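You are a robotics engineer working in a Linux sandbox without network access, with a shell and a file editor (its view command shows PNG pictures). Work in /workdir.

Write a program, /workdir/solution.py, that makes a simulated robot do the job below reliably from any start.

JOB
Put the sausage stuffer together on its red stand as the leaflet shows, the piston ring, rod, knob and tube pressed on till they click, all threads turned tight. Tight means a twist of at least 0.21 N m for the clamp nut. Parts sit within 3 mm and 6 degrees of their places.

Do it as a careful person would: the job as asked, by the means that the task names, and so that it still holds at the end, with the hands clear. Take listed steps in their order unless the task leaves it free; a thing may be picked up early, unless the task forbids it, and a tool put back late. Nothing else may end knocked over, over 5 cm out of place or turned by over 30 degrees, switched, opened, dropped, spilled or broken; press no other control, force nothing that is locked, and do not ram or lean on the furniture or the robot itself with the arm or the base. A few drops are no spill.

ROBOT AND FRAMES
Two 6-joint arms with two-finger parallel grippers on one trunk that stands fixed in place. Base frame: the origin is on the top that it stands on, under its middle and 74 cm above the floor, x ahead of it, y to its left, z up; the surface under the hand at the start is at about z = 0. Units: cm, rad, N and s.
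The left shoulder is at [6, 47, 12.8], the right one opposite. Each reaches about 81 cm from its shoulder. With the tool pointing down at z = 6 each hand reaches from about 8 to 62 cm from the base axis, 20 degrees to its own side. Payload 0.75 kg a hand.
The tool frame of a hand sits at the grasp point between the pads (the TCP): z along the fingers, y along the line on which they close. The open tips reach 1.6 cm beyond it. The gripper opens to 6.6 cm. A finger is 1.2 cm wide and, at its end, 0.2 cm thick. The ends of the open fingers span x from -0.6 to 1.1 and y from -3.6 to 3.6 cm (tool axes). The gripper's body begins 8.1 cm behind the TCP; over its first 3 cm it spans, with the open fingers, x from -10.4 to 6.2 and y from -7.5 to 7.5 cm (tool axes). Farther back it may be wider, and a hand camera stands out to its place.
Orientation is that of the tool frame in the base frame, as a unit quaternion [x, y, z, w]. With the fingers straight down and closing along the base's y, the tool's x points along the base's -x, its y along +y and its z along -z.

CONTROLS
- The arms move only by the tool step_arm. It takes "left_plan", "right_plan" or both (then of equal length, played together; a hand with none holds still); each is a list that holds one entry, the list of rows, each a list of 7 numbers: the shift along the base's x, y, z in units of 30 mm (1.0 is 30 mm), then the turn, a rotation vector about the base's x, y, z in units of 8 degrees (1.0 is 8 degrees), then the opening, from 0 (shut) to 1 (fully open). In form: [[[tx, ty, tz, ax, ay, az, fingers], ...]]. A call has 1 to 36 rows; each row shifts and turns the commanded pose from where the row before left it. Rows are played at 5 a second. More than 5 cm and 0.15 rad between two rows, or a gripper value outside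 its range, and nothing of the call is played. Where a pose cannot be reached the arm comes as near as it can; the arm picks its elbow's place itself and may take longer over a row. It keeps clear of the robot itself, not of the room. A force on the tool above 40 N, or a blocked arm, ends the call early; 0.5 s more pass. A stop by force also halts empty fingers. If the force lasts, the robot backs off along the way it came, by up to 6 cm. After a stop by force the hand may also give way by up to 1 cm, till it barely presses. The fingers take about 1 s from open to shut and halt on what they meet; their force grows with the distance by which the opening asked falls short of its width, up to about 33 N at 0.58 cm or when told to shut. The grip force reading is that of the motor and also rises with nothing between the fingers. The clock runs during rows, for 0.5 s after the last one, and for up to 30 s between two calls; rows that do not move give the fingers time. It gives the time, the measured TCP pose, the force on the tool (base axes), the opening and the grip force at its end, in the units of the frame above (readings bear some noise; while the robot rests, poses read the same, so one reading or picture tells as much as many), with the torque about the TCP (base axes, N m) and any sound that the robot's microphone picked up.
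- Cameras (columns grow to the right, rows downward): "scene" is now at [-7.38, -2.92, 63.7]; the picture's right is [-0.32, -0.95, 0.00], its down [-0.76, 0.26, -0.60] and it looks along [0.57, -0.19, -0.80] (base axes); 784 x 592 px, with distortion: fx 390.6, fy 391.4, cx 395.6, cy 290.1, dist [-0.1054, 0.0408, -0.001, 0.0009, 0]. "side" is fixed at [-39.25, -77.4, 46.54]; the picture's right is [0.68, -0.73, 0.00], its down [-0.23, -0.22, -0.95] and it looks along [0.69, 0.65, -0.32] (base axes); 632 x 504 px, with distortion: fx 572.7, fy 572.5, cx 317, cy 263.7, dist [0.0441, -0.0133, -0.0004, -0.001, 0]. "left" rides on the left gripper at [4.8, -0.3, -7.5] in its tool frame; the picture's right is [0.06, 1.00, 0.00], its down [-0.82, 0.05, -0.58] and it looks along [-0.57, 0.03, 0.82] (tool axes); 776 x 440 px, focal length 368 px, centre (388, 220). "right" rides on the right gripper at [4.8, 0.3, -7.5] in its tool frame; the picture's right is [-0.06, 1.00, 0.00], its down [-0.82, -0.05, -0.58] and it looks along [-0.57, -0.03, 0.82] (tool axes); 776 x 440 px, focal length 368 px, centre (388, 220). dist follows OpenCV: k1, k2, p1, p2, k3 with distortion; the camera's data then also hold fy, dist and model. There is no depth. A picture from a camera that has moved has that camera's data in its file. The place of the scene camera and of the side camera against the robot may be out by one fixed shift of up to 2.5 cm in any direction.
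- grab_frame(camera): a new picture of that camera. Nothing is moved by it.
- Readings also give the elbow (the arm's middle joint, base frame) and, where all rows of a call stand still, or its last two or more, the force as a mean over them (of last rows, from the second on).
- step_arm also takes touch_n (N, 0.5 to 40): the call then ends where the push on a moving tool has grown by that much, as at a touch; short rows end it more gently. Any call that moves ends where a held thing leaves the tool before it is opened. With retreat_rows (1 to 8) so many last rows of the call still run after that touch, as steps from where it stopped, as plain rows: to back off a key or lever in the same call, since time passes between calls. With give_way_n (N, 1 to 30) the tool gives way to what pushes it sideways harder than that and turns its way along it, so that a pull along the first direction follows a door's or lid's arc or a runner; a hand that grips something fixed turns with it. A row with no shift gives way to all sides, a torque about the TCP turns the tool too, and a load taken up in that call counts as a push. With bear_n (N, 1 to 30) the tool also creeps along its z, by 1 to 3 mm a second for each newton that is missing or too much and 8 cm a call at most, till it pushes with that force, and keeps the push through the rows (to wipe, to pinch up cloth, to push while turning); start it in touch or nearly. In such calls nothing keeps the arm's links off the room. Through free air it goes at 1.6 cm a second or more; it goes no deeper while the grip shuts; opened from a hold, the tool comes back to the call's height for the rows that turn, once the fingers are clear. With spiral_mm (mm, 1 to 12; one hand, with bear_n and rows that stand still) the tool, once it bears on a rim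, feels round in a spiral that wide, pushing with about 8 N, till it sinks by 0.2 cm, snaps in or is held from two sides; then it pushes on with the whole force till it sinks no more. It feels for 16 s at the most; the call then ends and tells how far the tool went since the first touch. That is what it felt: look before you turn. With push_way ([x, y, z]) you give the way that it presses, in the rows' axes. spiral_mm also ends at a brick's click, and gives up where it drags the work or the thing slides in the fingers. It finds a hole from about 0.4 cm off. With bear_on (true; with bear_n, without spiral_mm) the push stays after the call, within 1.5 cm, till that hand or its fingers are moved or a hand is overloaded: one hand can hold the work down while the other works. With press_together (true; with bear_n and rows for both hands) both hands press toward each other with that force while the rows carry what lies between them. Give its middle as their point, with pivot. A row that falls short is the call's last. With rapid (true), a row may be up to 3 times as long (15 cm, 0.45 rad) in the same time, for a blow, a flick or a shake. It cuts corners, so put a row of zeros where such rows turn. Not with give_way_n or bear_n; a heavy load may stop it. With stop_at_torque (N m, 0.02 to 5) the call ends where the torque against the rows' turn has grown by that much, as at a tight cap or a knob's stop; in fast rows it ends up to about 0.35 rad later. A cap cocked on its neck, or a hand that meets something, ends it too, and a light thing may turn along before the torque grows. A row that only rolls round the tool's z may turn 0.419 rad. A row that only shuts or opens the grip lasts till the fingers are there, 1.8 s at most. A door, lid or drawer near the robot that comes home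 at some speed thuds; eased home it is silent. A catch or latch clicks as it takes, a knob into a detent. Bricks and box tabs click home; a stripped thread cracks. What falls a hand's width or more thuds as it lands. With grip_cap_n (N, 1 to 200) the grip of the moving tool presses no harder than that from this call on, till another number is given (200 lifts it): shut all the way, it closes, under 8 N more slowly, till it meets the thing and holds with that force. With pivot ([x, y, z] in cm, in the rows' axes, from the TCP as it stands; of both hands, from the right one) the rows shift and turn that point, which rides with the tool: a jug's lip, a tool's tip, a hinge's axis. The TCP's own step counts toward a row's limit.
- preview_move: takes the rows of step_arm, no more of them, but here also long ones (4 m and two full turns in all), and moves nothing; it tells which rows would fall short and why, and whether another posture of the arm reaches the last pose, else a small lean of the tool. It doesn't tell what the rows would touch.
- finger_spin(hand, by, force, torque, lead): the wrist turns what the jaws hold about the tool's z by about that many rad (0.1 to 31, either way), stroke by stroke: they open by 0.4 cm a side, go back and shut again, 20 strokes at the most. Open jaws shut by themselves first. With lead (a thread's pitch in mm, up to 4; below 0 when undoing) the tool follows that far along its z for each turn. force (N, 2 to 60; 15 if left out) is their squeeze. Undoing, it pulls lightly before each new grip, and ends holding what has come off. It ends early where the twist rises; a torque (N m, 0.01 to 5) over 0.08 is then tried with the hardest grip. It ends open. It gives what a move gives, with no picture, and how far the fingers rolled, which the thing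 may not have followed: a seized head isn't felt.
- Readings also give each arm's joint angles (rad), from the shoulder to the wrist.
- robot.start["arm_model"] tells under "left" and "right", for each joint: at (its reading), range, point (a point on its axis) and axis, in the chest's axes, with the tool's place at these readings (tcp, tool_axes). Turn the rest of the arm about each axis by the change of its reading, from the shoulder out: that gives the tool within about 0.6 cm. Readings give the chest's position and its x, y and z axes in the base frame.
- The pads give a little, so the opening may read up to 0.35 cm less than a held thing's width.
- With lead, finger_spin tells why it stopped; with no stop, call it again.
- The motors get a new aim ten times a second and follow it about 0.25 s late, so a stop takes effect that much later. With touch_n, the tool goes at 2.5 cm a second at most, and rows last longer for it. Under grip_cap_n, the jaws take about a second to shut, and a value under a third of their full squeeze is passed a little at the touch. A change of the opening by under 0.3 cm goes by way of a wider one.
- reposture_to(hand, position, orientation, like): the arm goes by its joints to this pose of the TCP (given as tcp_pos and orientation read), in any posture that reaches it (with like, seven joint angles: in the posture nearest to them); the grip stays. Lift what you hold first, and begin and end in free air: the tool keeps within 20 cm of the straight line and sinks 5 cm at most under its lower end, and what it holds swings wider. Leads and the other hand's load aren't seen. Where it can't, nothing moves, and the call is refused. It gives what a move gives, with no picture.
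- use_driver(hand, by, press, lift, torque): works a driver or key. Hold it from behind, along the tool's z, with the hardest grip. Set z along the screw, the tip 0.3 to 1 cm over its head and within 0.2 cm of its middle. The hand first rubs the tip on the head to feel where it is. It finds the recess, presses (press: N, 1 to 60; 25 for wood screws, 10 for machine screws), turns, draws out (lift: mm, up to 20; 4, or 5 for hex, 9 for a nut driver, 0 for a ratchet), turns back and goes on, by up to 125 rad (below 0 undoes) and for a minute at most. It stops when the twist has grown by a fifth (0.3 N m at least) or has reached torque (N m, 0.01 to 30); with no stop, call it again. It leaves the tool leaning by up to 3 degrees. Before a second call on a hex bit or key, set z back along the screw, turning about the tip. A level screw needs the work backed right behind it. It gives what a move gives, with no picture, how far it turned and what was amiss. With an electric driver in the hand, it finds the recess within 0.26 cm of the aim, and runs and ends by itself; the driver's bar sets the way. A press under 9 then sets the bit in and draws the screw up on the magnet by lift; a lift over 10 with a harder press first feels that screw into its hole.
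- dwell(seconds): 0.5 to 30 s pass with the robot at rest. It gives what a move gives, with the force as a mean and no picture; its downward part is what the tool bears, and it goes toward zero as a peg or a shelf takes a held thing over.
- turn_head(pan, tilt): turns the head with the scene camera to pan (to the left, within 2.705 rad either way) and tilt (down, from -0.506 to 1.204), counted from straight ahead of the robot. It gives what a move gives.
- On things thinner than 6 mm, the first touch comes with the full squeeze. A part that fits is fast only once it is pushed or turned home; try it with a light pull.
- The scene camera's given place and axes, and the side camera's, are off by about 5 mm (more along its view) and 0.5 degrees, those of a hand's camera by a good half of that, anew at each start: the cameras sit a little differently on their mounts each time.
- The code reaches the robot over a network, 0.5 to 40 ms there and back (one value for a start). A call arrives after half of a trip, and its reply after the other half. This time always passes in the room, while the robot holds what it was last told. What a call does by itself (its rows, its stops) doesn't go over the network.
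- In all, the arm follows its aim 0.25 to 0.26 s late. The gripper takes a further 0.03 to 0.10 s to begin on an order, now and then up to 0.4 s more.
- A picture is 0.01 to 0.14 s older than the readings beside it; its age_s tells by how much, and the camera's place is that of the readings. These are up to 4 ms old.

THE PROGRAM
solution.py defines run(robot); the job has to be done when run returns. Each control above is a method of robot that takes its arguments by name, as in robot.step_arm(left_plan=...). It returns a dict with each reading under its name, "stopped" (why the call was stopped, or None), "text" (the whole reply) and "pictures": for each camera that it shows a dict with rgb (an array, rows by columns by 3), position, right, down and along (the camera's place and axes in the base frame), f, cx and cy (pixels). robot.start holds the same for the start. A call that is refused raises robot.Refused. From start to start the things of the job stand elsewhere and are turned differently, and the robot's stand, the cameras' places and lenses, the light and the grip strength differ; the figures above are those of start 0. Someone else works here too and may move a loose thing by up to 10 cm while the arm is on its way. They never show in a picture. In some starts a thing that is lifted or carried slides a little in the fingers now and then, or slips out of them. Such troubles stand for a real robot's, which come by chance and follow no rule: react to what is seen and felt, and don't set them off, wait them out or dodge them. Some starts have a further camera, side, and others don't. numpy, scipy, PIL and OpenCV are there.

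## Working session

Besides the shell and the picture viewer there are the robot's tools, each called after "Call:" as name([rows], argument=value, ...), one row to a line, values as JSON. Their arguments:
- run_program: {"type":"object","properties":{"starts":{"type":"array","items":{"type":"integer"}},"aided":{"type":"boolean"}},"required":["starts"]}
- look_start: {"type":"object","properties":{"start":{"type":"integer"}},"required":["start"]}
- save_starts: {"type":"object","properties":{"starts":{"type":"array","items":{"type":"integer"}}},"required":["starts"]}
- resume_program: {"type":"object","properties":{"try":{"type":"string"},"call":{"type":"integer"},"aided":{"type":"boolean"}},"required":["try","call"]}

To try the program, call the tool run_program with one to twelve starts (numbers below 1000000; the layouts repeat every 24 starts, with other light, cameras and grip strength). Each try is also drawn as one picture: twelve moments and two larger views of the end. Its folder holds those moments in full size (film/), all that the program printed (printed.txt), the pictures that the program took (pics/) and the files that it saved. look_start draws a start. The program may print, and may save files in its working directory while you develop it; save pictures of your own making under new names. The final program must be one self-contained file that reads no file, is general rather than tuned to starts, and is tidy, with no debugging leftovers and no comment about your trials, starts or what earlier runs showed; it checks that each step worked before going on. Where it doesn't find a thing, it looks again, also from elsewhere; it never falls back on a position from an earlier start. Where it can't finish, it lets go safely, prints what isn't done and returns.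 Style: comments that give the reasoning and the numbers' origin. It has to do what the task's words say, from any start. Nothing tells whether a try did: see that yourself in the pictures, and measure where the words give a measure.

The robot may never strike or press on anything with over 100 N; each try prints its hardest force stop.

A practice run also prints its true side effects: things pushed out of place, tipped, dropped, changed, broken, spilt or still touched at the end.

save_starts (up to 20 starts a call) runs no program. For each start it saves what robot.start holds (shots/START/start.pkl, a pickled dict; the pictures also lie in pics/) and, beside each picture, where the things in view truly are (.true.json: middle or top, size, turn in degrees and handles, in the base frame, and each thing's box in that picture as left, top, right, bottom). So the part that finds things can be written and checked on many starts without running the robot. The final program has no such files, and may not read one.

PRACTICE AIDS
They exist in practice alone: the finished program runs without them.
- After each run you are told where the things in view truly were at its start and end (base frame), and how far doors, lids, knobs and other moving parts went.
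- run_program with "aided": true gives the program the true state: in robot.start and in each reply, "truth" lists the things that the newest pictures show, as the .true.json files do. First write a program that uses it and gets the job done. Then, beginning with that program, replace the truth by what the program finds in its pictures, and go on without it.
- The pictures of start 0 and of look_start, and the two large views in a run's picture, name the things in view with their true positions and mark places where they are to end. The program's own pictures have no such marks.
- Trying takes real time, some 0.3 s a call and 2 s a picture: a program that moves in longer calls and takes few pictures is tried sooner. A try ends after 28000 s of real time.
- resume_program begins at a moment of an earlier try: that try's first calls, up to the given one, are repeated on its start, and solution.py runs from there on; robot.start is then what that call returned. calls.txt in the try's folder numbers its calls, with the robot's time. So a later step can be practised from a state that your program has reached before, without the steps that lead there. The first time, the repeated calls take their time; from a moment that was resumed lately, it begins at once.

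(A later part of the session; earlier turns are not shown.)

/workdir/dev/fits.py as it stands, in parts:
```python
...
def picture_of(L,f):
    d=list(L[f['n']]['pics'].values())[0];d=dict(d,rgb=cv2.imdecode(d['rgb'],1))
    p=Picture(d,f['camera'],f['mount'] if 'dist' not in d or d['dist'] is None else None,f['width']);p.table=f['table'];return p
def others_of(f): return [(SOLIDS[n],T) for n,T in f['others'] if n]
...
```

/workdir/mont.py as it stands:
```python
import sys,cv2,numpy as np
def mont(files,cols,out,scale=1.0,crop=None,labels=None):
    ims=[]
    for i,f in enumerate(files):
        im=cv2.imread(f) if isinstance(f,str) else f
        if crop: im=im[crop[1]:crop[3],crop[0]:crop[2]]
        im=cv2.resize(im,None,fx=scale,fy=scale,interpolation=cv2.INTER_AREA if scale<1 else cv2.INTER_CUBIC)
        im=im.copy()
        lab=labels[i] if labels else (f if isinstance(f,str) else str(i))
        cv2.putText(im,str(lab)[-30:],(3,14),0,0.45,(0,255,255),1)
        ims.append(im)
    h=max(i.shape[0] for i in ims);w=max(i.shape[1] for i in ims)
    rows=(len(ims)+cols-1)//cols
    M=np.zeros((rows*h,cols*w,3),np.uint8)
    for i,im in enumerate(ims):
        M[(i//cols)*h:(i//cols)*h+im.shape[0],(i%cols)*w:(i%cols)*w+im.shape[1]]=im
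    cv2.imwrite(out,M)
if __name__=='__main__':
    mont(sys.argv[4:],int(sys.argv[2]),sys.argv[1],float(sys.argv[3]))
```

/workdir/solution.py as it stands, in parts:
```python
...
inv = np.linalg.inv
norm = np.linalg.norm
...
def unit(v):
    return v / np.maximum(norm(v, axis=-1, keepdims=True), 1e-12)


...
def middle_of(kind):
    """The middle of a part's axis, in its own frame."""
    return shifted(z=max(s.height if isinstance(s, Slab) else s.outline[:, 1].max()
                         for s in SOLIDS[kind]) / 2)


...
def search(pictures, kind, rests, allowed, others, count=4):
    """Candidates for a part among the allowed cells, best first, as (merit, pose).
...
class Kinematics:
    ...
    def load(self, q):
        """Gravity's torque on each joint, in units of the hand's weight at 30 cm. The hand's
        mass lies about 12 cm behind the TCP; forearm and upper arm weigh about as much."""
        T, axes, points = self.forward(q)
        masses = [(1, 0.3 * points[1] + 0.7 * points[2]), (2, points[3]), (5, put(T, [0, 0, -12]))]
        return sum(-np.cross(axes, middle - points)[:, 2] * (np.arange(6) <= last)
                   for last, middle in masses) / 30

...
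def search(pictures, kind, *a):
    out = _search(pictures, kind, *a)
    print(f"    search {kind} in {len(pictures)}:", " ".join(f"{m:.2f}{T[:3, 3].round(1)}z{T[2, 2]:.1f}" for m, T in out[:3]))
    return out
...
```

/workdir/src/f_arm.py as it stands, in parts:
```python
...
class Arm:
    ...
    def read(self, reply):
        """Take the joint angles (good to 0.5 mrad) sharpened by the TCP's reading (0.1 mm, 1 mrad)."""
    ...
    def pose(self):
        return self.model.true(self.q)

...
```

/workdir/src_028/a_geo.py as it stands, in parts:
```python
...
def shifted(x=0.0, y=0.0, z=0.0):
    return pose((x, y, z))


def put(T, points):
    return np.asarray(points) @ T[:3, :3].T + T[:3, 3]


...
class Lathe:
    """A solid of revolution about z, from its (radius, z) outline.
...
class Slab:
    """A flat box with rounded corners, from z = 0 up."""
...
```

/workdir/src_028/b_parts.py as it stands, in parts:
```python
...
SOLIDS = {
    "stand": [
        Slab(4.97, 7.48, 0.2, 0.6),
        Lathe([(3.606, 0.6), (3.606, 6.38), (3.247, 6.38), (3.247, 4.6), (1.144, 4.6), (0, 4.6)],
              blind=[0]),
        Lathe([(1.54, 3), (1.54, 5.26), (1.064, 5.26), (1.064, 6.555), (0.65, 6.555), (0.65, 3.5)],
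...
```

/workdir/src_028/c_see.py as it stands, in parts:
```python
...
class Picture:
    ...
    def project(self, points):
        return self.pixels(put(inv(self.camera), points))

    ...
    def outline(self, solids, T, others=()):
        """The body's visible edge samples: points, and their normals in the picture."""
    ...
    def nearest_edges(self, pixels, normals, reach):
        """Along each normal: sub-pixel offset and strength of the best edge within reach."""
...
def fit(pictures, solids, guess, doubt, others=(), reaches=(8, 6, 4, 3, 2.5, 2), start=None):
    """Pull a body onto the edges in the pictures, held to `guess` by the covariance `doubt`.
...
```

```bash
cd /workdir && cat > dev/bias2.py <<'EOF'
# true minus believed place (stand's frame) of each fit, by the step it is made in
import glob,re,sys,pickle,numpy as np,runpy,collections
g=runpy.run_path('/workdir/solution.py'); globals().update({k:v for k,v in g.items() if not k.startswith('__')})
N={v:k for k,v in g['_NAMES'].items()}
out=collections.defaultdict(list)
for d in sorted(sum([glob.glob(f'/workdir/runs/{p}_start*') for p in sys.argv[1:]],[])):
    try: L=pickle.load(open(d+'/log.pkl','rb'))
    except Exception as e: continue
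    log={e['n']:e for e in L['log']}; F=L['fits']; cur=None; ctx=None; seen=set()
    for l in open(d+'/trace.txt'):
        if l.startswith('> pick'): cur=re.search(r"'(\w+)",l).group(1); ctx='pick'
        elif l.startswith('> '): ctx=l.split()[1]+(re.search(r'\[([\d.]+)',l).group(1) if l.startswith('> enter') else '')
        elif ' pic truth' in l and cur:
            n=int(re.search(r'#(\d+)',l).group(1)); tr=log[n]['r'].get('truth',[])
            s=[f for f in F if f['n']==n and f['who']=='sight_stand']
            if not s: continue
            S=s[0]['T']; c=min([np.array([x,y,0]) for x in (35.9,30.9) for y in (-20.78,-15.78)],key=lambda c:norm(c-S[:3,3]))
            for f in F:
                key=(cur,ctx,f['who'],f['name'])
                if f['n']==n and f['who'] in('firm','check') and key not in seen and f['share']>.47:
                    seen.add(key); A=(inv(S)@f['T']@middle_of(f['name']))[:3,3]
                    ts=[np.array(t['centre'])-c for t in tr if t['name']==N[f['name']]]
                    if ts:
                        e=min(ts,key=lambda t:norm(t-A))-A; h=unit(f['camera'][:2,2])
                        out[key].append((*(10*e),10*e[:2]@h,10*e[:2]@[-h[1],h[0]],*(10*A[:2])))
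for p,v in out.items():
    X=np.array(v); X=X[norm(X[:,:2],axis=1)<3]
    if len(X)>10: print(f"{' '.join(p):32s}",len(X),'err xyz,along,left',X[:,:5].mean(0),'sd',X[:,:5].std(0),'at',X[:,5:].mean(0),X[:,5:].std(0))
EOF
python dev/bias2.py 024 025 026 028 029
```

```text
seal bring firm seal             46 err xyz,along,left [ 0.05 -0.18  0.37 -0.11 -0.15] sd [0.32 0.31 0.78 0.35 0.27] at [0.32 0.15] [0.82 0.78]
seal let_go check seal           46 err xyz,along,left [ 0.03 -0.22  1.   -0.16 -0.16] sd [0.33 0.31 0.19 0.33 0.3 ] at [-0.01  0.1 ] [0.46 0.43]
piston bring firm piston         42 err xyz,along,left [-0.14 -0.17 -0.39 -0.25 -0.02] sd [0.3  0.33 1.16 0.35 0.25] at [ 0.24 -0.05] [0.88 0.8 ]
piston let_go check piston       42 err xyz,along,left [-0.03 -0.18 -0.04 -0.12 -0.07] sd [0.32 0.28 0.28 0.34 0.27] at [-0.06 -0.33] [0.56 0.52]
ring enter0.76 firm ring         40 err xyz,along,left [ 0.16  0.06 -0.67  0.16 -0.08] sd [0.3  0.33 0.82 0.33 0.29] at [ 0.24 -0.29] [0.96 1.01]
ring let_go check ring           41 err xyz,along,left [ 0.2   0.06  0.16  0.22 -0.1 ] sd [0.27 0.33 0.16 0.3  0.29] at [ 0.02 -0.28] [0.73 0.84]
ring let_go check piston         41 err xyz,along,left [ 0.01 -0.14  0.32 -0.11 -0.11] sd [0.31 0.32 0.31 0.33 0.29] at [ 0.21 -0.09] [0.74 0.78]
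rod enter1.55 firm rod           41 err xyz,along,left [ 0.79  0.72 -1.44  1.06 -0.14] sd [0.34 0.39 0.46 0.39 0.33] at [0.31 0.37] [0.96 1.13]
rod let_go check rod             41 err xyz,along,left [ 0.25  0.27 -0.56  0.37 -0.02] sd [0.31 0.4  0.17 0.4  0.31] at [-0.01 -0.54] [0.81 0.8 ]
rod let_go check piston          41 err xyz,along,left [ 0.02 -0.09  0.06 -0.06 -0.07] sd [0.29 0.32 0.54 0.33 0.28] at [ 0.22 -0.18] [0.84 0.77]
barrel bring firm barrel         40 err xyz,along,left [ 0.38  0.9  -0.97  0.99  0.01] sd [0.63 0.66 1.14 0.5  0.74] at [ 1.22 -0.4 ] [1.24 1.09]
barrel enter1.6 firm barrel      40 err xyz,along,left [ 0.21  0.29 -0.91  0.34 -0.05] sd [0.37 0.33 0.53 0.38 0.33] at [-0.13 -0.19] [1.16 1.22]
barrel let_go check barrel       40 err xyz,along,left [ 0.23  0.44 -0.55  0.49 -0.04] sd [0.38 0.55 0.36 0.56 0.36] at [-0.08 -0.56] [0.51 0.57]
yoke bring firm yoke             39 err xyz,along,left [ 0.36  0.97 -0.49  0.99 -0.29] sd [0.58 0.35 0.49 0.35 0.57] at [0.03 0.21] [1.3  0.94]
yoke enter3.16 firm yoke         39 err xyz,along,left [ 0.18  1.04 -0.76  1.05 -0.11] sd [0.34 0.37 0.96 0.36 0.35] at [ 0.31 -0.24] [0.84 0.52]
yoke enter1.2 firm yoke          39 err xyz,along,left [ 0.11  1.04 -0.59  1.05 -0.03] sd [0.33 0.29 0.34 0.28 0.32] at [ 0.17 -0.5 ] [0.45 0.4 ]
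yoke let_go check yoke           39 err xyz,along,left [ 0.14  1.13 -1.42  1.14 -0.05] sd [0.35 0.33 0.34 0.34 0.36] at [ 0.04 -0.56] [0.46 0.3 ]
yoke let_go check rod            39 err xyz,along,left [ 0.07  0.09 -0.42  0.09 -0.07] sd [0.3  0.5  0.35 0.5  0.3 ] at [ 0.16 -0.18] [0.57 0.55]
bush enter4.2 firm bush          38 err xyz,along,left [ 0.21 -0.03 -0.22  0.12 -0.21] sd [0.39 0.38 0.64 0.35 0.4 ] at [ 0.47 -0.12] [1.24 1.31]
bush enter1.14 firm bush         38 err xyz,along,left [ 0.03  0.11 -0.31  0.06  0.07] sd [0.37 0.36 0.52 0.38 0.35] at [ 0.24 -0.55] [0.89 0.82]
bush let_go check bush           38 err xyz,along,left [ 0.22  0.04 -0.59  0.18 -0.13] sd [0.29 0.37 0.24 0.31 0.36] at [-0.04 -0.53] [0.52 0.46]
bush let_go check rod            38 err xyz,along,left [ 0.24  0.11 -0.87  0.26 -0.09] sd [0.44 0.52 0.41 0.59 0.32] at [-0.03 -0.47] [0.53 0.59]
nut enter1.96 firm nut           37 err xyz,along,left [0.03 0.11 0.25 0.14 0.07] sd [0.42 0.47 0.57 0.51 0.35] at [ -0.   -54.45] [0.72 1.06]
nut let_go check nut             37 err xyz,along,left [ 0.41  0.03 -1.16  0.35 -0.23] sd [0.26 0.23 0.24 0.25 0.21] at [ -0.41 -54.23] [0.26 0.23]
knob enter1.17 firm knob         35 err xyz,along,left [ 0.37  0.24 -1.17  0.49 -0.07] sd [0.38 0.46 0.58 0.38 0.4 ] at [-0.51 -0.01] [1.19 1.54]
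knob let_go check knob           36 err xyz,along,left [ 0.5  -0.03 -0.87  0.38 -0.33] sd [0.32 0.38 0.32 0.32 0.37] at [-0.69  0.22] [0.61 0.67]
tube enter1.2 firm tube          35 err xyz,along,left [-0.54 -0.3   0.16 -0.42 -0.43] sd [1.13 0.78 1.   1.12 0.8 ] at [-136.09    0.07] [1.25 1.58]
tube let_go check tube           35 err xyz,along,left [-0.43 -0.2   0.33 -0.4  -0.31] sd [0.51 0.3  0.36 0.53 0.2 ] at [-102.57   -0.  ] [0.51 0.3 ]
```

```bash
cd /workdir && python - <<'EOF'
import pickle
L=pickle.load(open('runs/029_start149/log.pkl','rb'))
seen={}
for e in L['log']:
    for t in e['r'].get('truth',[]) or []:
        seen.setdefault(t['name'],t)
for k,t in seen.items(): print({a:b for a,b in t.items() if a not in('box','boxes')})
EOF
cat dev/fits.py; python dev/fits.py 2>&1 | tail -1
```

```text
{'name': 'base seal', 'centre': [20.5, -39.8, 2.0], 'size': [6.0, 5.8, 0.5], 'yaw': 73.0, 'tilt': 0, 'foot_top_z': [1.7, 2.2]}
{'name': 'stuffer barrel', 'centre': [38.4, 4.1, 6.3], 'size': [6.0, 6.0, 12.5], 'yaw': 70.0, 'tilt': 0, 'foot_top_z': [0.0, 12.5]}
{'name': 'piston', 'centre': [15.3, -7.2, 1.7], 'size': [5.2, 5.2, 3.4], 'yaw': -50.0, 'tilt': 0, 'foot_top_z': [0.0, 3.4]}
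{'name': 'yoke bar', 'centre': [15.4, -18.9, 0.6], 'size': [14.2, 4.0, 1.2], 'yaw': 176.0, 'tilt': 0, 'foot_top_z': [0.0, 1.2]}
{'name': 'guide bush', 'centre': [27.6, -4.8, 1.0], 'size': [3.0, 2.9, 2.0], 'yaw': -76.0, 'tilt': 0, 'foot_top_z': [0.0, 2.0]}
{'name': 'piston ring', 'centre': [29.4, -42.5, 2.1], 'size': [5.2, 5.1, 0.7], 'yaw': 73.0, 'tilt': 0, 'foot_top_z': [1.7, 2.4]}
{'name': 'push rod', 'centre': [36.6, -44.8, 8.3], 'size': [1.2, 1.2, 15.0], 'yaw': 73.0, 'tilt': 0, 'foot_top_z': [0.8, 15.8]}
{'name': 'clamp nut', 'centre': [37.4, -5.8, 0.8], 'size': [3.0, 2.9, 1.6], 'yaw': 47.0, 'tilt': 0, 'foot_top_z': [0.0, 1.6]}
{'name': 'palm knob', 'centre': [20.9, -26.7, 1.7], 'size': [4.4, 4.4, 3.3], 'yaw': 124.0, 'tilt': 0, 'foot_top_z': [0.0, 3.3]}
{'name': 'stuffing tube', 'centre': [31.6, -28.4, 1.2], 'size': [3.3, 3.3, 10.0], 'yaw': -88.0, 'tilt': 95, 'foot_top_z': [-1.4, 3.8]}
{'name': 'walnut base', 'centre': [27.4, 46.7, 5.7], 'size': [29.0, 9.5, 11.3], 'yaw': -90.0, 'tilt': 0, 'foot_top_z': [0.0, 11.3]}
{'name': 'parts rest', 'centre': [28.0, -42.1, 1.9], 'size': [23.0, 7.2, 3.8], 'yaw': -17.0, 'tilt': 0, 'foot_top_z': [0.0, 3.8]}
{'name': 'candle cup', 'centre': [40.4, 39.2, 1.6], 'size': [3.0, 3.0, 3.2], 'yaw': 90.0, 'tilt': 0, 'foot_top_z': [0.0, 3.2]}
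{'name': 'leaflet', 'centre': [57.3, 46.7, 13.3], 'size': [42.0, 19.3, 26.5], 'yaw': -90.0, 'tilt': 0, 'foot_top_z': [0.0, 26.5]}
{'name': 'candle', 'centre': [31.9, 72.0, 4.4], 'size': [2.2, 2.2, 7.7], 'yaw': 90.0, 'tilt': 0, 'foot_top_z': [0.5, 8.2]}
{'name': 'antler sleeve', 'centre': [20.4, 16.5, 1.7], 'size': [3.1, 2.9, 3.4], 'yaw': 90.0, 'tilt': 0, 'foot_top_z': [0.0, 3.4]}
{'name': 'knobbly antler crown', 'centre': [41.9, 16.5, 1.3], 'size': [4.8, 4.6, 2.6], 'yaw': 90.0, 'tilt': 0, 'foot_top_z': [0.0, 2.6]}
{'name': 'drip pan', 'centre': [20.4, 24.7, 0.6], 'size': [5.6, 5.6, 1.1], 'yaw': 90.0, 'tilt': 0, 'foot_top_z': [0.0, 1.1]}
# fits.py RUN NAME [who] [box] [scale] [cols]: draw logged fits
exec(open('/workdir/dev/lib.py').read())
def load(run):
    D=pickle.load(open('/workdir/runs/'+run+'/log.pkl','rb'));return {e['n']:e for e in D['log']},D['fits']
def picture_of(L,f):
    d=list(L[f['n']]['pics'].values())[0];d=dict(d,rgb=cv2.imdecode(d['rgb'],1))
    p=Picture(d,f['camera'],f['mount'] if 'dist' not in d or d['dist'] is None else None,f['width']);p.table=f['table'];return p
def others_of(f): return [(SOLIDS[n],T) for n,T in f['others'] if n]
if __name__=='__main__':
    a=sys.argv+[None]*5;ims=[]
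    for run in a[1].split(','):
        L,F=load(run)
        for f in F:
            if f['name'] in a[2].split(',') and f['n'] and (a[3] in (None,'all') or f['who'] in a[3].split(',') or str(f['n']) in a[3].split(',')):
                p=picture_of(L,f);im=drawn(p,[(SOLIDS[f['name']],f['T'])],int(a[5] or 1),box=int(a[4]) if a[4] and a[4]!='0' else None,others=others_of(f))
                cv2.putText(im,f"{run[4:]} #{f['n']} {f['who']} {f['share']:.2f}",(3,14),0,.45,(0,255,0));ims.append(im)
    c=int(a[6] or 2);ims+=[ims[0]*0]*(-len(ims)%c)
    cv2.imwrite('/workdir/v/a.png',np.vstack([np.hstack(ims[i:i+c]) for i in range(0,len(ims),c)]))
AttributeError: 'NoneType' object has no attribute 'split'
```

```bash
cd /workdir && cat dev/lib.py | head -30; cat > dev/refit.py <<'EOF'
exec(open('/workdir/dev/fits.py').read().split("if __name__")[0])
import glob,re
NM={'seal':'base seal','barrel':'stuffer barrel','piston':'piston','yoke':'yoke bar','bush':'guide bush','ring':'piston ring','rod':'push rod','nut':'clamp nut','knob':'palm knob','tube':'stuffing tube'}
def cases(runs,name,who,nth=0):
    out=[]
    for d in sorted(sum([glob.glob(f'/workdir/runs/{p}_start*') for p in runs],[])):
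        try: L,F=load(d.split('/')[-1])
        except Exception: continue
        S={f['n']:f['T'] for f in F if f['who']=='sight_stand'}
        fs=[f for f in F if f['name']==name and f['who']==who and f['n'] in S]
        if len(fs)>max(nth,-nth-1):
            f=fs[nth]; St=S[f['n']]; c=min([np.array([x,y,0]) for x in (35.9,30.9) for y in (-20.78,-15.78)],key=lambda c:norm(c-St[:3,3]))
            ts=[np.array(t['centre'])-c for t in L[f['n']]['r'].get('truth',[]) if t['name']==NM[name]]
            if ts: out.append((picture_of(L,f),f,St,ts))
    return out
def judge(C,name,solids,tag=''):
    E=[]
    for p,f,St,ts in C:
        T,share,_=fit([p],solids,f['guess'],f['doubt'],others_of(f),(4,3,2,2),f['T'])
        A=(inv(St)@T@middle_of(name))[:3,3]; e=min(ts,key=lambda t:norm(t-A))-A; h=unit(f['camera'][:2,2])
        E.append((10*e[2],10*e[:2]@h,10*e[:2]@[-h[1],h[0]],share))
    E=np.array(E);E=E[norm(E[:,:3],axis=1)<4];print(tag,len(E),'z,along,left,share',E.mean(0).round(2),'sd',E.std(0).round(2),flush=True)
EOF
cat > /tmp/t1.py <<'EOF'
exec(open('/workdir/dev/refit.py').read())
for who,nth in ('check',0),('firm',1):
  C=cases(['026','029'],'yoke',who,nth)
  for hx,hy,cr,h in [(7.06,1.95,1.19,1.2),(7.1,2,1.2,1.2),(7.06,2,1.2,1.2),(7.0,2,1.2,1.2),(7.1,1.97,1.2,1.2),(7.1,2,1.4,1.2),(7.1,2,1.0,1.2)]:
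    s=[Slab(hx,hy,cr,h),*SOLIDS['yoke'][1:]]
    judge(C,'yoke',s,(who,hx,hy,cr,h))
EOF
python /tmp/t1.py
```

```text
import glob,pickle,sys,os
sys.path.insert(0,'/workdir')
from mont import mont
for _f in sorted(glob.glob('/workdir/src/*.py')): exec(compile(open(_f).read(),_f,'exec'))
from scipy.spatial.transform import Rotation as Ro
np.set_printoptions(precision=2,suppress=True,linewidth=200)
def drawn(pic,bodies,s=1,gamma=.6,box=None,others=(),mask=False):
    im=(255*(pic.rgb[...,::-1]/255.)**gamma).astype(np.uint8)
    if mask: im[...,0][pic.open==0]=160
    im=cv2.resize(im,None,fx=s,fy=s,interpolation=cv2.INTER_CUBIC);U=[]
    for k,(so,T) in enumerate(bodies):
        P,n=pic.outline(so,T,[b for j,b in enumerate(bodies) if j!=k]+list(others));u=pic.project(P);U.append(u)
        for v in u: cv2.circle(im,tuple(np.round((v+.5)*s-.5).astype(int)),1 if s>2 else 0,((255,255,0),(0,255,255),(255,0,255))[k%3],-1)
    if box is not None:
        if np.isscalar(box): c=pic.project(bodies[0][1][:3,3]) if not len(U[0]) else (U[0].min(0)+U[0].max(0))/2;box=(int(c[0]),int(c[1]),box,box)
        im=cv2.getRectSubPix(im,(2*box[2]*s,2*box[3]*s),(box[0]*s-.5,box[1]*s-.5))
    return im
NAMES={'base seal':'seal','stuffer barrel':'barrel','piston':'piston','yoke bar':'yoke','guide bush':'bush','piston ring':'ring','push rod':'rod','clamp nut':'nut','palm knob':'knob','stuffing tube':'tube'}
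def true_pose(t):
    if t['name']=='stuffing tube': return shifted(*t['centre'])@turned(z=t['yaw']-90)@turned(y=t['tilt'])@shifted(z=-5)
    return shifted(*t['centre'][:2],t['foot_top_z'][0])@turned(z=t['yaw'])
def true_bodies(truth): return [(NAMES[t['name']],true_pose(t)) for t in truth if t['name'] in NAMES]
('check', 7.06, 1.95, 1.19, 1.2) 17 z,along,left,share [-1.43  1.16  0.02  0.95] sd [0.42 0.25 0.38 0.02]
('check', 7.1, 2, 1.2, 1.2) 17 z,along,left,share [0.96 0.44 0.01 0.9 ] sd [0.3  0.21 0.4  0.02]
('check', 7.06, 2, 1.2, 1.2) 17 z,along,left,share [ 0.81  0.39 -0.    0.91] sd [0.25 0.21 0.41 0.03]
('check', 7.0, 2, 1.2, 1.2) 17 z,along,left,share [ 0.61  0.33 -0.02  0.92] sd [0.22 0.22 0.41 0.03]
('check', 7.1, 1.97, 1.2, 1.2) 17 z,along,left,share [-0.37  0.88  0.02  0.93] sd [0.4  0.24 0.39 0.02]
('check', 7.1, 2, 1.4, 1.2) 17 z,along,left,share [ 0.65  0.42 -0.02  0.91] sd [0.25 0.21 0.41 0.04]
('check', 7.1, 2, 1.0, 1.2) 17 z,along,left,share [1.22 0.48 0.02 0.89] sd [0.31 0.21 0.4  0.02]
('firm', 7.06, 1.95, 1.19, 1.2) 17 z,along,left,share [-0.56  1.05 -0.26  0.9 ] sd [0.46 0.31 0.34 0.03]
('firm', 7.1, 2, 1.2, 1.2) 17 z,along,left,share [ 1.39 -0.17 -0.27  0.82] sd [0.44 0.38 0.36 0.03]
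('firm', 7.06, 2, 1.2, 1.2) 17 z,along,left,share [ 1.34 -0.09 -0.26  0.81] sd [0.44 0.36 0.36 0.03]
('firm', 7.0, 2, 1.2, 1.2) 17 z,along,left,share [ 1.27  0.   -0.25  0.78] sd [0.45 0.34 0.36 0.04]
('firm', 7.1, 1.97, 1.2, 1.2) 17 z,along,left,share [ 0.24  0.57 -0.27  0.85] sd [0.45 0.31 0.35 0.03]
('firm', 7.1, 2, 1.4, 1.2) 17 z,along,left,share [ 1.24  0.05 -0.27  0.79] sd [0.43 0.34 0.36 0.03]
('firm', 7.1, 2, 1.0, 1.2) 17 z,along,left,share [ 1.37 -0.19 -0.31  0.77] sd [0.45 0.4  0.36 0.04]
```

```bash
cd /workdir && python dev/fits.py 029_start149 yoke check 0 2 1 && python -c "
import cv2;im=cv2.imread('v/a.png');print(im.shape);cv2.imwrite('v/a.png',im[:880,350:1250])"
```

```text
(880, 1552, 3)
```

View /workdir/v/a.png

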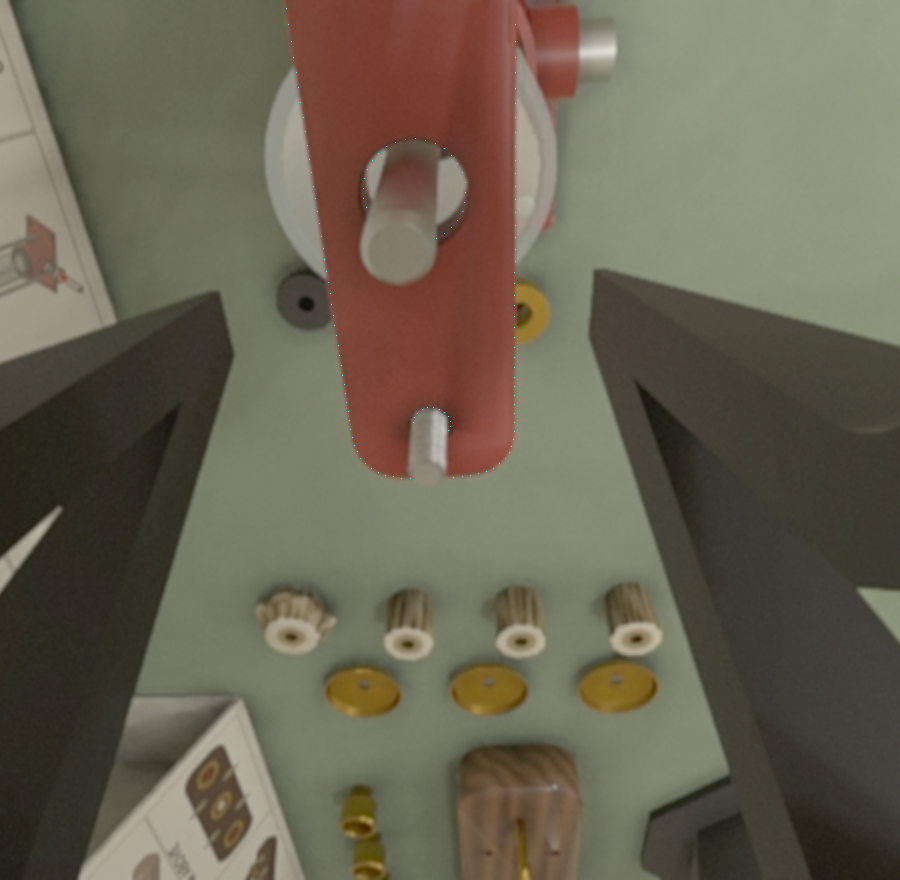

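```bash
cd /workdir && cat > /tmp/t1.py <<'EOF'
exec(open('/workdir/dev/refit.py').read())
CC={(who,nth):cases(['026','029'],'yoke',who,nth) for who,nth in (('check',0),('firm',1))}
for hx,hy,cr,h in [(7.1,2,1.2,1.1),(7.1,2,1.2,1.0),(7.1,2,1.2,.9),(7.15,2,1.2,1.0),(7.1,1.98,1.2,1.1),(7.1,1.98,1.2,1.0),(7.15,1.98,1.2,1.1),(7.15,2,1.2,1.2),(7.2,2,1.2,1.2)]:
  for k,C in CC.items():
    s=[Slab(hx,hy,cr,h),*SOLIDS['yoke'][1:]]
    judge(C,'yoke',s,(k[0],hx,hy,cr,h))
EOF
python /tmp/t1.py
```

```text
('check', 7.1, 2, 1.2, 1.1) 17 z,along,left,share [0.19 0.54 0.03 0.93] sd [0.32 0.22 0.4  0.03]
('firm', 7.1, 2, 1.2, 1.1) 17 z,along,left,share [ 0.42  0.46 -0.22  0.81] sd [0.44 0.31 0.36 0.03]
('check', 7.1, 2, 1.2, 1.0) 17 z,along,left,share [-0.55  0.71  0.06  0.94] sd [0.36 0.24 0.41 0.03]
('firm', 7.1, 2, 1.2, 1.0) 17 z,along,left,share [-0.43  0.98 -0.19  0.75] sd [0.44 0.3  0.36 0.03]
('check', 7.1, 2, 1.2, 0.9) 17 z,along,left,share [-1.22  0.91  0.09  0.87] sd [0.43 0.24 0.41 0.05]
('firm', 7.1, 2, 1.2, 0.9) 17 z,along,left,share [-1.36  1.49 -0.16  0.78] sd [0.45 0.33 0.35 0.03]
('check', 7.15, 2, 1.2, 1.0) 17 z,along,left,share [-0.46  0.74  0.06  0.94] sd [0.37 0.24 0.41 0.03]
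('firm', 7.15, 2, 1.2, 1.0) 17 z,along,left,share [-0.45  0.96 -0.19  0.75] sd [0.45 0.31 0.36 0.04]
('check', 7.1, 1.98, 1.2, 1.1) 17 z,along,left,share [-0.71  0.86  0.04  0.94] sd [0.38 0.24 0.4  0.02]
('firm', 7.1, 1.98, 1.2, 1.1) 17 z,along,left,share [-0.34  0.86 -0.23  0.85] sd [0.45 0.3  0.35 0.04]
('check', 7.1, 1.98, 1.2, 1.0) 17 z,along,left,share [-1.49  1.01  0.06  0.95] sd [0.41 0.25 0.4  0.03]
('firm', 7.1, 1.98, 1.2, 1.0) 17 z,along,left,share [-1.23  1.41 -0.19  0.78] sd [0.45 0.34 0.35 0.03]
('check', 7.15, 1.98, 1.2, 1.1) 17 z,along,left,share [-0.61  0.91  0.05  0.94] sd [0.41 0.24 0.4  0.02]
('firm', 7.15, 1.98, 1.2, 1.1) 17 z,along,left,share [-0.31  0.88 -0.22  0.88] sd [0.44 0.3  0.35 0.04]
('check', 7.15, 2, 1.2, 1.2) 17 z,along,left,share [1.14 0.5  0.03 0.9 ] sd [0.31 0.21 0.4  0.02]
('firm', 7.15, 2, 1.2, 1.2) 17 z,along,left,share [ 1.44 -0.23 -0.27  0.81] sd [0.43 0.4  0.37 0.04]
('check', 7.2, 2, 1.2, 1.2) 17 z,along,left,share [1.3  0.54 0.04 0.9 ] sd [0.33 0.22 0.4  0.02]
('firm', 7.2, 2, 1.2, 1.2) 17 z,along,left,share [ 1.45 -0.24 -0.28  0.77] sd [0.43 0.42 0.36 0.05]
```

```bash
cd /workdir && cat > /tmp/t1.py <<'EOF'
exec(open('/workdir/dev/refit.py').read())
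# with the true height and place imposed on average, where do the edges lie?  residual (cm, outward) per feature
CC={(who,nth):cases(['026','029'],'yoke',who,nth) for who,nth in (('check',0),('firm',1),('firm',3))}
bias={('check',0):(-1.43,1.16),('firm',1):(-.56,1.05),('firm',3):(-.59,1.05)}
for k,C in CC.items():
  R=[]
  for p,f,St,ts in C:
    h=unit(f['camera'][:2,2]); T=pose(np.r_[h*bias[k][1],bias[k][0]]/10)@f['T']
    P,n=p.outline(SOLIDS['yoke'],T,others_of(f)); px=p.project(P); off,s=p.nearest_edges(px,n,6)
    L=put(inv(T),P); sgn=np.sign((T[:2,0]@h)); L[:,0]*=sgn; L[:,1]*=sgn
    for l,P_,n_,o,s_,px_ in zip(L,P,n,off,s,px):
        if s_<4: continue
        if np.hypot(l[0],l[1])<1.1: feat='centre '+('far' if l[0]>.6 else 'near' if l[0]<-.6 else 'side'); out=np.r_[l[0],l[1],0]
        elif np.hypot(l[0]-5.41,l[1])<.6: feat='end hole '+('far' if l[0]>5.65 else 'near' if l[0]<5.15 else 'side'); out=np.r_[l[0]-5.41,l[1],0]
        elif l[0]>7.03: feat=f'end z{l[2]:.1f}'; out=np.array([1.,0,0])
        elif abs(l[1])>1.94: feat=f'side z{l[2]:.1f} x{int(l[0]//3*3)}'; out=np.array([0,np.sign(l[1]),0])
        else: continue
        w=T[:3,:3]@(unit(out)*[sgn,sgn,1]); g=((p.project(P_+.01*w)-px_)@n_)/.01
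        R.append((feat,o/g))
  print(k,len(C))
  for ft in sorted({r[0] for r in R}):
    v=np.array([r[1] for r in R if r[0]==ft]); print('  ',ft,len(v),np.percentile(v*10,[25,50,75]).round(2))
EOF
python /tmp/t1.py
```

```text
('check', 0) 17
   centre far 26 [0.04 0.18 0.42]
   centre near 164 [0.72 0.76 0.79]
   centre side 232 [-1.16  0.01  0.42]
   end hole far 8 [0.14 0.54 1.11]
   end hole near 85 [-0.15  0.03  0.2 ]
   end hole side 86 [-0.67 -0.31  0.11]
   end z1.2 86 [-0.34 -0.28 -0.13]
   side z1.2 x-3 421 [0.18 0.24 0.32]
   side z1.2 x-6 34 [0.22 0.28 0.35]
   side z1.2 x0 427 [0.18 0.23 0.27]
   side z1.2 x3 374 [0.19 0.23 0.29]
('firm', 1) 17
   centre far 159 [-0.26 -0.19 -0.14]
   centre near 164 [0.54 0.82 0.89]
   centre side 238 [0.14 0.34 0.51]
   end hole far 113 [-0.49 -0.39 -0.3 ]
   end hole near 96 [0.52 0.67 0.81]
   end hole side 114 [-0.02  0.18  0.4 ]
   end z1.2 153 [-0.48 -0.3   0.02]
   side z1.2 x-3 276 [0.06 0.1  0.16]
   side z1.2 x-6 96 [0.06 0.1  0.2 ]
   side z1.2 x0 313 [0.04 0.1  0.14]
   side z1.2 x3 374 [0.03 0.09 0.17]
('firm', 3) 2
   centre far 13 [-0.14 -0.04  0.14]
   centre near 18 [0.56 0.7  0.81]
   centre side 28 [0.3  0.39 0.51]
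   end hole far 12 [-0.47 -0.4  -0.33]
   end hole near 10 [0.8  0.87 0.96]
   end hole side 16 [-0.12  0.17  0.54]
   end z1.2 18 [-0.56 -0.42 -0.  ]
   side z1.2 x-3 32 [0.07 0.12 0.18]
   side z1.2 x-6 14 [0.11 0.2  0.23]
   side z1.2 x0 36 [0.07 0.1  0.13]
   side z1.2 x3 44 [0.02 0.07 0.13]
```

```bash
cd /workdir && cat > /tmp/t1.py <<'EOF'
exec(open('/workdir/dev/refit.py').read())
CC={(who,nth):cases(['026','029'],'yoke',who,nth) for who,nth in (('check',0),('firm',1))}
for hx,hy,h,rc,re_,zh in [(7.1,2,1.1,1.05,.46,1.1),(7.15,2,1.1,1.05,.46,1.1),(7.2,2,1.1,1.05,.47,1.1),(7.15,2,1.1,1.05,.47,1.05),(7.1,1.98,1.15,1.04,.46,1.1),(7.1,1.98,1.15,1.05,.47,1.15),(7.1,1.98,1.2,1.05,.47,1.15),(7.1,1.97,1.2,1.05,.47,1.1),(7.1,1.97,1.2,1.05,.47,1.2)]:
  for k,C in CC.items():
    s=[Slab(hx,hy,1.2,h),*[Lathe([(r,zh),(0,zh)],shifted(x)) for x,r in ((0,rc),(5.41,re_),(-5.41,re_))]]
    if zh<h: s[0].offsets[-2]=zh
    judge(C,'yoke',s,(k[0],hx,hy,h,rc,re_,zh))
EOF
python /tmp/t1.py
```

```text
('check', 7.1, 2, 1.1, 1.05, 0.46, 1.1) 17 z,along,left,share [ 0.46 -0.14  0.    0.95] sd [0.31 0.22 0.39 0.02]
('firm', 7.1, 2, 1.1, 1.05, 0.46, 1.1) 17 z,along,left,share [ 0.5  -0.28 -0.26  0.98] sd [0.44 0.33 0.36 0.02]
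('check', 7.15, 2, 1.1, 1.05, 0.46, 1.1) 17 z,along,left,share [ 0.58 -0.09  0.01  0.95] sd [0.34 0.23 0.39 0.02]
('firm', 7.15, 2, 1.1, 1.05, 0.46, 1.1) 17 z,along,left,share [ 0.52 -0.28 -0.26  0.97] sd [0.44 0.33 0.36 0.03]
('check', 7.2, 2, 1.1, 1.05, 0.47, 1.1) 17 z,along,left,share [ 0.68 -0.05  0.02  0.94] sd [0.37 0.23 0.4  0.02]
('firm', 7.2, 2, 1.1, 1.05, 0.47, 1.1) 17 z,along,left,share [ 0.56 -0.27 -0.26  0.95] sd [0.44 0.33 0.36 0.02]
('check', 7.15, 2, 1.1, 1.05, 0.47, 1.05) 17 z,along,left,share [ 0.6  -0.2   0.    0.94] sd [0.35 0.22 0.4  0.02]
('firm', 7.15, 2, 1.1, 1.05, 0.47, 1.05) 17 z,along,left,share [ 0.51 -0.51 -0.28  0.92] sd [0.44 0.33 0.36 0.01]
('check', 7.1, 1.98, 1.15, 1.04, 0.46, 1.1) 17 z,along,left,share [-0.13  0.19 -0.    0.95] sd [0.39 0.23 0.39 0.02]
('firm', 7.1, 1.98, 1.15, 1.04, 0.46, 1.1) 17 z,along,left,share [ 0.16 -0.07 -0.29  0.98] sd [0.45 0.33 0.35 0.02]
('check', 7.1, 1.98, 1.15, 1.05, 0.47, 1.15) 17 z,along,left,share [-0.09  0.2  -0.    0.95] sd [0.38 0.24 0.39 0.02]
('firm', 7.1, 1.98, 1.15, 1.05, 0.47, 1.15) 17 z,along,left,share [ 0.28  0.13 -0.27  0.98] sd [0.45 0.33 0.35 0.02]
('check', 7.1, 1.98, 1.2, 1.05, 0.47, 1.15) 17 z,along,left,share [ 0.32  0.13 -0.01  0.94] sd [0.36 0.23 0.39 0.02]
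('firm', 7.1, 1.98, 1.2, 1.05, 0.47, 1.15) 17 z,along,left,share [ 0.73 -0.11 -0.28  0.97] sd [0.45 0.33 0.35 0.03]
('check', 7.1, 1.97, 1.2, 1.05, 0.47, 1.1) 17 z,along,left,share [-0.16  0.18 -0.01  0.94] sd [0.39 0.24 0.39 0.02]
('firm', 7.1, 1.97, 1.2, 1.05, 0.47, 1.1) 17 z,along,left,share [ 0.32 -0.12 -0.3   0.92] sd [0.45 0.34 0.35 0.01]
('check', 7.1, 1.97, 1.2, 1.05, 0.47, 1.2) 17 z,along,left,share [-0.18  0.39 -0.    0.96] sd [0.39 0.24 0.39 0.02]
('firm', 7.1, 1.97, 1.2, 1.05, 0.47, 1.2) 17 z,along,left,share [ 0.39  0.36 -0.27  0.98] sd [0.45 0.33 0.35 0.01]
```

```bash
cd /workdir && cat > /tmp/t2.py <<'EOF'
exec(open('/workdir/dev/refit.py').read())
def resid(C,name,bias):
  R=[];o_=SOLIDS[name][0].outline
  for p,f,St,ts in C:
    h=unit(f['camera'][:2,2]); T=pose(np.r_[h*bias[1],bias[0]]/10)@f['T']
    P,n=p.outline(SOLIDS[name],T,others_of(f)); px=p.project(P); off,s=p.nearest_edges(px,n,4)
    L=put(inv(T),P)
    for l,P_,n_,o,s_,px_ in zip(L,P,n,off,s,px):
        if s_<4: continue
        r=np.hypot(*l[:2]); w=T[:3,:3]@np.r_[l[:2]/r,0]; d=np.hypot(o_[:,0]-r,o_[:,1]-l[2]); a=w[:2]@h
        feat=f"{o_[d.argmin()]} "+('far' if a>.6 else 'near' if a<-.6 else 'side') if d.min()<.005 else f'silhouette r{r:.1f} z{int(l[2]//3*3)}'
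        g=((p.project(P_+.01*w)-px_)@n_)/.01
        R.append((feat,o/g))
  for ft in sorted({r[0] for r in R}):
    v=np.array([r[1] for r in R if r[0]==ft])
    if len(v)>40: print('  ',ft,len(v),np.percentile(v*10,[25,50,75]).round(2))
for name,who,nth,bias in [('ring','firm',1,(-.67,.16)),('piston','check',0,(-.04,-.12)),('rod','firm',1,(-1.44,1.06)),('knob','firm',1,(-1.17,.49)),('barrel','firm',2,(-.91,.34))]:
    C=cases(['026','029'],name,who,nth); judge(C,name,SOLIDS[name],(name,who)); resid(C,name,bias)
EOF
python /tmp/t2.py
```

```text
('ring', 'firm') 2 z,along,left,share [ 0.34 -0.13 -0.4   0.37] sd [1.09 0.28 0.17 0.12]
   [2.58 0.  ] near 42 [-0.43 -0.34 -0.17]
('piston', 'check') 18 z,along,left,share [-0.05 -0.15 -0.05  0.85] sd [0.34 0.27 0.27 0.03]
   [0.6 3.4] far 114 [-0.    0.04  0.1 ]
   [0.6 3.4] near 126 [0.09 0.19 0.26]
   [0.6 3.4] side 174 [0.04 0.09 0.14]
   [1.11 1.66] near 48 [-0.49 -0.41 -0.34]
   [1.11 1.66] side 66 [-0.24 -0.18 -0.11]
   [1.11 3.4 ] far 188 [0.04 0.08 0.16]
   [1.11 3.4 ] near 127 [-0.29 -0.25 -0.2 ]
   [1.11 3.4 ] side 255 [-0.07 -0.02  0.03]
   [2.   0.85] near 198 [-1.23 -1.   -0.39]
   [2.   0.85] side 50 [-0.42 -0.32 -0.26]
   [2.   1.66] far 307 [-0.41 -0.22 -0.19]
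   [2.   1.66] near 310 [-0.23 -0.19 -0.15]
   [2.   1.66] side 421 [-0.22 -0.18 -0.16]
   [2.61 0.  ] near 348 [-0.91 -0.62 -0.28]
   [2.61 0.85] far 386 [0.2  0.24 0.27]
   [2.61 0.85] near 381 [-0.01  0.06  0.13]
   [2.61 0.85] side 530 [0.15 0.2  0.25]
   silhouette r1.1 z0 180 [-0.13 -0.07 -0.03]
   silhouette r1.1 z3 72 [-0.13 -0.1  -0.06]
   silhouette r2.0 z0 136 [-0.2  -0.17 -0.14]
   silhouette r2.6 z0 136 [0.06 0.11 0.18]
('rod', 'firm') 5 z,along,left,share [-0.77  0.63  0.02  0.84] sd [0.35 0.4  0.23 0.07]
   silhouette r0.6 z0 89 [0.06 0.22 0.46]
   silhouette r0.6 z3 94 [0.04 0.15 0.21]
   silhouette r0.6 z6 61 [0.11 0.16 0.19]
('knob', 'firm') 3 z,along,left,share [-1.7   1.23 -0.04  0.67] sd [0.67 0.95 0.38 0.29]
   [2.17 1.58] near 43 [0.17 0.23 0.28]
('barrel', 'firm') 1 z,along,left,share [-0.89  0.34  0.01  0.63] sd [0. 0. 0. 0.]
```

```bash
cd /workdir && sed -i "s/for name,who,nth,bias in .*/for name,who,nth,bias in [('ring','firm',0,(-.67,.16)),('rod','firm',0,(-1.44,1.06)),('knob','firm',0,(-1.17,.49)),('barrel','firm',1,(-.91,.34))]:/" /tmp/t2.py && python /tmp/t2.py
```

```text
('ring', 'firm') 17 z,along,left,share [-0.61  0.15 -0.05  0.73] sd [0.42 0.33 0.25 0.07]
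   [2.05 0.  ] far 311 [0.31 0.42 0.56]
   [2.05 0.  ] side 353 [-0.16  0.01  0.17]
   [2.05 0.7 ] far 242 [-0.81 -0.74 -0.54]
   [2.05 0.7 ] near 294 [-0.25 -0.17 -0.08]
   [2.05 0.7 ] side 329 [-0.56 -0.29  0.51]
   [2.58 0.  ] near 367 [0.02 0.07 0.11]
   [2.58 0.7 ] far 366 [0.21 0.26 0.33]
   [2.58 0.7 ] near 270 [0.11 0.24 0.5 ]
   [2.58 0.7 ] side 262 [0.11 0.18 0.25]
   silhouette r2.6 z0 108 [0.1  0.14 0.19]
('rod', 'firm') 18 z,along,left,share [-1.33  0.99 -0.16  0.83] sd [0.63 0.51 0.29 0.05]
   [ 0.45 15.  ] far 43 [0.64 0.82 0.93]
   [ 0.45 15.  ] side 65 [0.11 0.4  0.52]
   [0.6  0.15] near 117 [0.41 0.56 0.83]
   [0.6  0.15] side 63 [0.04 0.19 0.28]
   silhouette r0.6 z0 381 [0.09 0.2  0.3 ]
   silhouette r0.6 z12 85 [0.05 0.08 0.14]
   silhouette r0.6 z3 412 [0.07 0.15 0.21]
   silhouette r0.6 z6 152 [0.   0.08 0.15]
('knob', 'firm') 14 z,along,left,share [-1.12  0.67  0.1   0.91] sd [0.4  0.77 0.27 0.07]
   [2.17 1.58] near 234 [0.16 0.25 0.32]
   [2.17 2.65] far 237 [0.33 0.48 0.6 ]
   [2.17 2.65] near 211 [0.2  0.27 0.37]
   [2.17 2.65] side 104 [0.13 0.2  0.32]
   silhouette r2.2 z0 89 [0.02 0.18 0.35]
('barrel', 'firm') 18 z,along,left,share [-0.94  0.3  -0.09  0.65] sd [0.49 0.4  0.31 0.03]
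   [ 2.7 12.5] far 107 [-1.32 -1.    0.26]
   [ 2.7 12.5] near 265 [-0.58 -0.47 -0.39]
   [ 2.7 12.5] side 139 [-0.71 -0.45 -0.25]
   [ 3.  12.5] far 362 [1.64 1.78 1.96]
   [ 3.  12.5] side 270 [1.06 1.25 1.44]
   silhouette r3.0 z3 360 [0.16 0.21 0.31]
   silhouette r3.0 z6 468 [0.09 0.12 0.15]
   silhouette r3.0 z9 87 [0.04 0.08 0.11]
```

```bash
cd /workdir && cat > /tmp/t3.py <<'EOF'
exec(open('/workdir/dev/refit.py').read())
ring=lambda a,b,h=.7:[Lathe([(a,0),(b,0),(b,h),(a,h),(a,0)],blind=[4])]
rod=lambda r,c=.15:[Lathe([(0,0),(r-c,0),(r,c),(r,15-c),(r-c,15),(0,15)],blind=[3])]
knob=lambda r,z0=1.58,z1=2.65:[Lathe([(0,0),(1.37,0),(1.37,z0),(r,z0),(r,z1),(1.0,3.3),(0,3.35)],blind=[5])]
barrel=lambda a,b,bl=[0,4]:[Lathe([(a,0),(b,0),(b,12.5),(a,12.5),(a,0)],blind=bl)]
piston=lambda a,b:[Lathe([(0,0),(a,0),(a,.85),(b,.85),(b,1.66),(1.11,1.66),(1.11,3.4),(.6,3.4),(.6,1.5)],blind=[8])]
for name,keys,vs in [('ring',[('firm',0),('check',0)],[(2.054,2.583),(2.04,2.6),(2.03,2.6),(2.05,2.6),(2.04,2.605)]),
   ('piston',[('firm',0),('check',0)],[(2.61,2),(2.62,1.98),(2.61,1.98)]),
   ('rod',[('firm',0),('check',0),('check',-1)],[(.6,),(.607,),(.612,),(.61,.1)]),
   ('knob',[('firm',0),('check',0)],[(2.175,),(2.2,),(2.2,1.58,2.7),(2.2,1.6,2.7)]),
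   ('barrel',[('firm',1),('check',0)],[(2.7,3),(2.7,3.012),(2.68,3.02)])]:
  for who,nth in keys:
    C=cases(['026','029'],name,who,nth)
    for v in vs: judge(C,name,globals()[name](*v),(name,who,nth,v))
EOF
python /tmp/t3.py
```

```text
('ring', 'firm', 0, (2.054, 2.583)) 17 z,along,left,share [-0.61  0.15 -0.05  0.73] sd [0.42 0.33 0.25 0.07]
('ring', 'firm', 0, (2.04, 2.6)) 17 z,along,left,share [-0.13 -0.07 -0.03  0.69] sd [0.41 0.32 0.24 0.1 ]
('ring', 'firm', 0, (2.03, 2.6)) 17 z,along,left,share [-0.11 -0.04 -0.03  0.67] sd [0.42 0.33 0.23 0.09]
('ring', 'firm', 0, (2.05, 2.6)) 17 z,along,left,share [-0.12 -0.09 -0.04  0.72] sd [0.42 0.32 0.24 0.09]
('ring', 'firm', 0, (2.04, 2.605)) 17 z,along,left,share [ 0.02 -0.14 -0.03  0.69] sd [0.41 0.32 0.23 0.1 ]
('ring', 'check', 0, (2.054, 2.583)) 18 z,along,left,share [ 0.16  0.25 -0.14  0.81] sd [0.13 0.23 0.35 0.04]
('ring', 'check', 0, (2.04, 2.6)) 18 z,along,left,share [ 0.72 -0.04 -0.14  0.86] sd [0.11 0.23 0.35 0.06]
('ring', 'check', 0, (2.03, 2.6)) 18 z,along,left,share [ 0.67 -0.05 -0.14  0.9 ] sd [0.11 0.22 0.35 0.04]
('ring', 'check', 0, (2.05, 2.6)) 18 z,along,left,share [ 0.75  0.   -0.14  0.83] sd [0.12 0.24 0.35 0.04]
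('ring', 'check', 0, (2.04, 2.605)) 18 z,along,left,share [ 0.87 -0.11 -0.14  0.86] sd [0.11 0.23 0.34 0.06]
('piston', 'firm', 0, (2.61, 2)) 18 z,along,left,share [-0.4  -0.27  0.03  0.75] sd [0.81 0.37 0.22 0.06]
('piston', 'firm', 0, (2.62, 1.98)) 18 z,along,left,share [-0.45 -0.18  0.02  0.73] sd [0.85 0.38 0.22 0.08]
('piston', 'firm', 0, (2.61, 1.98)) 18 z,along,left,share [-0.64 -0.1   0.02  0.74] sd [0.84 0.38 0.22 0.07]
('piston', 'check', 0, (2.61, 2)) 18 z,along,left,share [-0.05 -0.15 -0.05  0.85] sd [0.34 0.27 0.27 0.03]
('piston', 'check', 0, (2.62, 1.98)) 18 z,along,left,share [-0.12 -0.08 -0.05  0.86] sd [0.38 0.26 0.27 0.03]
('piston', 'check', 0, (2.61, 1.98)) 18 z,along,left,share [-0.4   0.01 -0.05  0.85] sd [0.36 0.26 0.27 0.03]
('rod', 'firm', 0, (0.6,)) 18 z,along,left,share [-1.33  0.99 -0.16  0.83] sd [0.63 0.51 0.29 0.05]
('rod', 'firm', 0, (0.607,)) 18 z,along,left,share [-0.93  0.57 -0.16  0.82] sd [0.61 0.54 0.29 0.05]
('rod', 'firm', 0, (0.612,)) 18 z,along,left,share [-0.65  0.28 -0.15  0.83] sd [0.59 0.52 0.29 0.05]
('rod', 'firm', 0, (0.61, 0.1)) 18 z,along,left,share [ 0.16 -0.08 -0.18  0.81] sd [0.78 0.74 0.3  0.05]
('rod', 'check', 0, (0.6,)) 18 z,along,left,share [-0.53  0.41 -0.09  0.83] sd [0.17 0.4  0.29 0.05]
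('rod', 'check', 0, (0.607,)) 18 z,along,left,share [-0.23  0.01 -0.09  0.86] sd [0.19 0.41 0.28 0.05]
('rod', 'check', 0, (0.612,)) 18 z,along,left,share [ 0.   -0.26 -0.08  0.87] sd [0.21 0.42 0.27 0.05]
('rod', 'check', 0, (0.61, 0.1)) 18 z,along,left,share [ 0.25 -0.19 -0.08  0.87] sd [0.2  0.44 0.28 0.05]
('rod', 'check', -1, (0.6,)) 18 z,along,left,share [-0.62  0.13 -0.03  0.74] sd [0.21 0.56 0.28 0.08]
('rod', 'check', -1, (0.607,)) 18 z,along,left,share [-0.51 -0.01 -0.03  0.77] sd [0.24 0.51 0.27 0.07]
('rod', 'check', -1, (0.612,)) 18 z,along,left,share [-0.42 -0.13 -0.02  0.79] sd [0.25 0.49 0.26 0.07]
('rod', 'check', -1, (0.61, 0.1)) 18 z,along,left,share [-0.35 -0.26 -0.07  0.84] sd [0.32 0.42 0.26 0.07]
('knob', 'firm', 0, (2.175,)) 14 z,along,left,share [-1.12  0.67  0.1   0.91] sd [0.4  0.77 0.27 0.07]
('knob', 'firm', 0, (2.2,)) 14 z,along,left,share [-0.32  0.26  0.1   0.91] sd [0.59 0.87 0.28 0.09]
('knob', 'firm', 0, (2.2, 1.58, 2.7)) 14 z,along,left,share [0.21 0.17 0.09 0.91] sd [0.68 0.83 0.29 0.08]
('knob', 'firm', 0, (2.2, 1.6, 2.7)) 14 z,along,left,share [0.18 0.2  0.09 0.91] sd [0.66 0.83 0.28 0.07]
('knob', 'check', 0, (2.175,)) 14 z,along,left,share [-0.85  0.23 -0.42  0.92] sd [0.29 0.34 0.27 0.04]
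('knob', 'check', 0, (2.2,)) 14 z,along,left,share [ 0.23 -0.14 -0.43  0.94] sd [0.28 0.35 0.27 0.04]
('knob', 'check', 0, (2.2, 1.58, 2.7)) 14 z,along,left,share [ 0.68 -0.15 -0.43  0.93] sd [0.29 0.35 0.26 0.04]
('knob', 'check', 0, (2.2, 1.6, 2.7)) 14 z,along,left,share [ 0.67 -0.14 -0.43  0.93] sd [0.28 0.35 0.26 0.04]
('barrel', 'firm', 1, (2.7, 3)) 18 z,along,left,share [-0.94  0.3  -0.09  0.65] sd [0.49 0.4  0.31 0.03]
('barrel', 'firm', 1, (2.7, 3.012)) 18 z,along,left,share [-0.79  0.01 -0.08  0.65] sd [0.49 0.4  0.3  0.03]
('barrel', 'firm', 1, (2.68, 3.02)) 18 z,along,left,share [-0.69 -0.18 -0.08  0.64] sd [0.49 0.4  0.3  0.03]
('barrel', 'check', 0, (2.7, 3)) 18 z,along,left,share [-0.54  0.66 -0.17  0.57] sd [0.3  0.43 0.32 0.02]
('barrel', 'check', 0, (2.7, 3.012)) 18 z,along,left,share [-0.16  0.5  -0.17  0.59] sd [0.27 0.38 0.32 0.03]
('barrel', 'check', 0, (2.68, 3.02)) 18 z,along,left,share [ 0.08  0.41 -0.16  0.67] sd [0.24 0.35 0.32 0.04]
```

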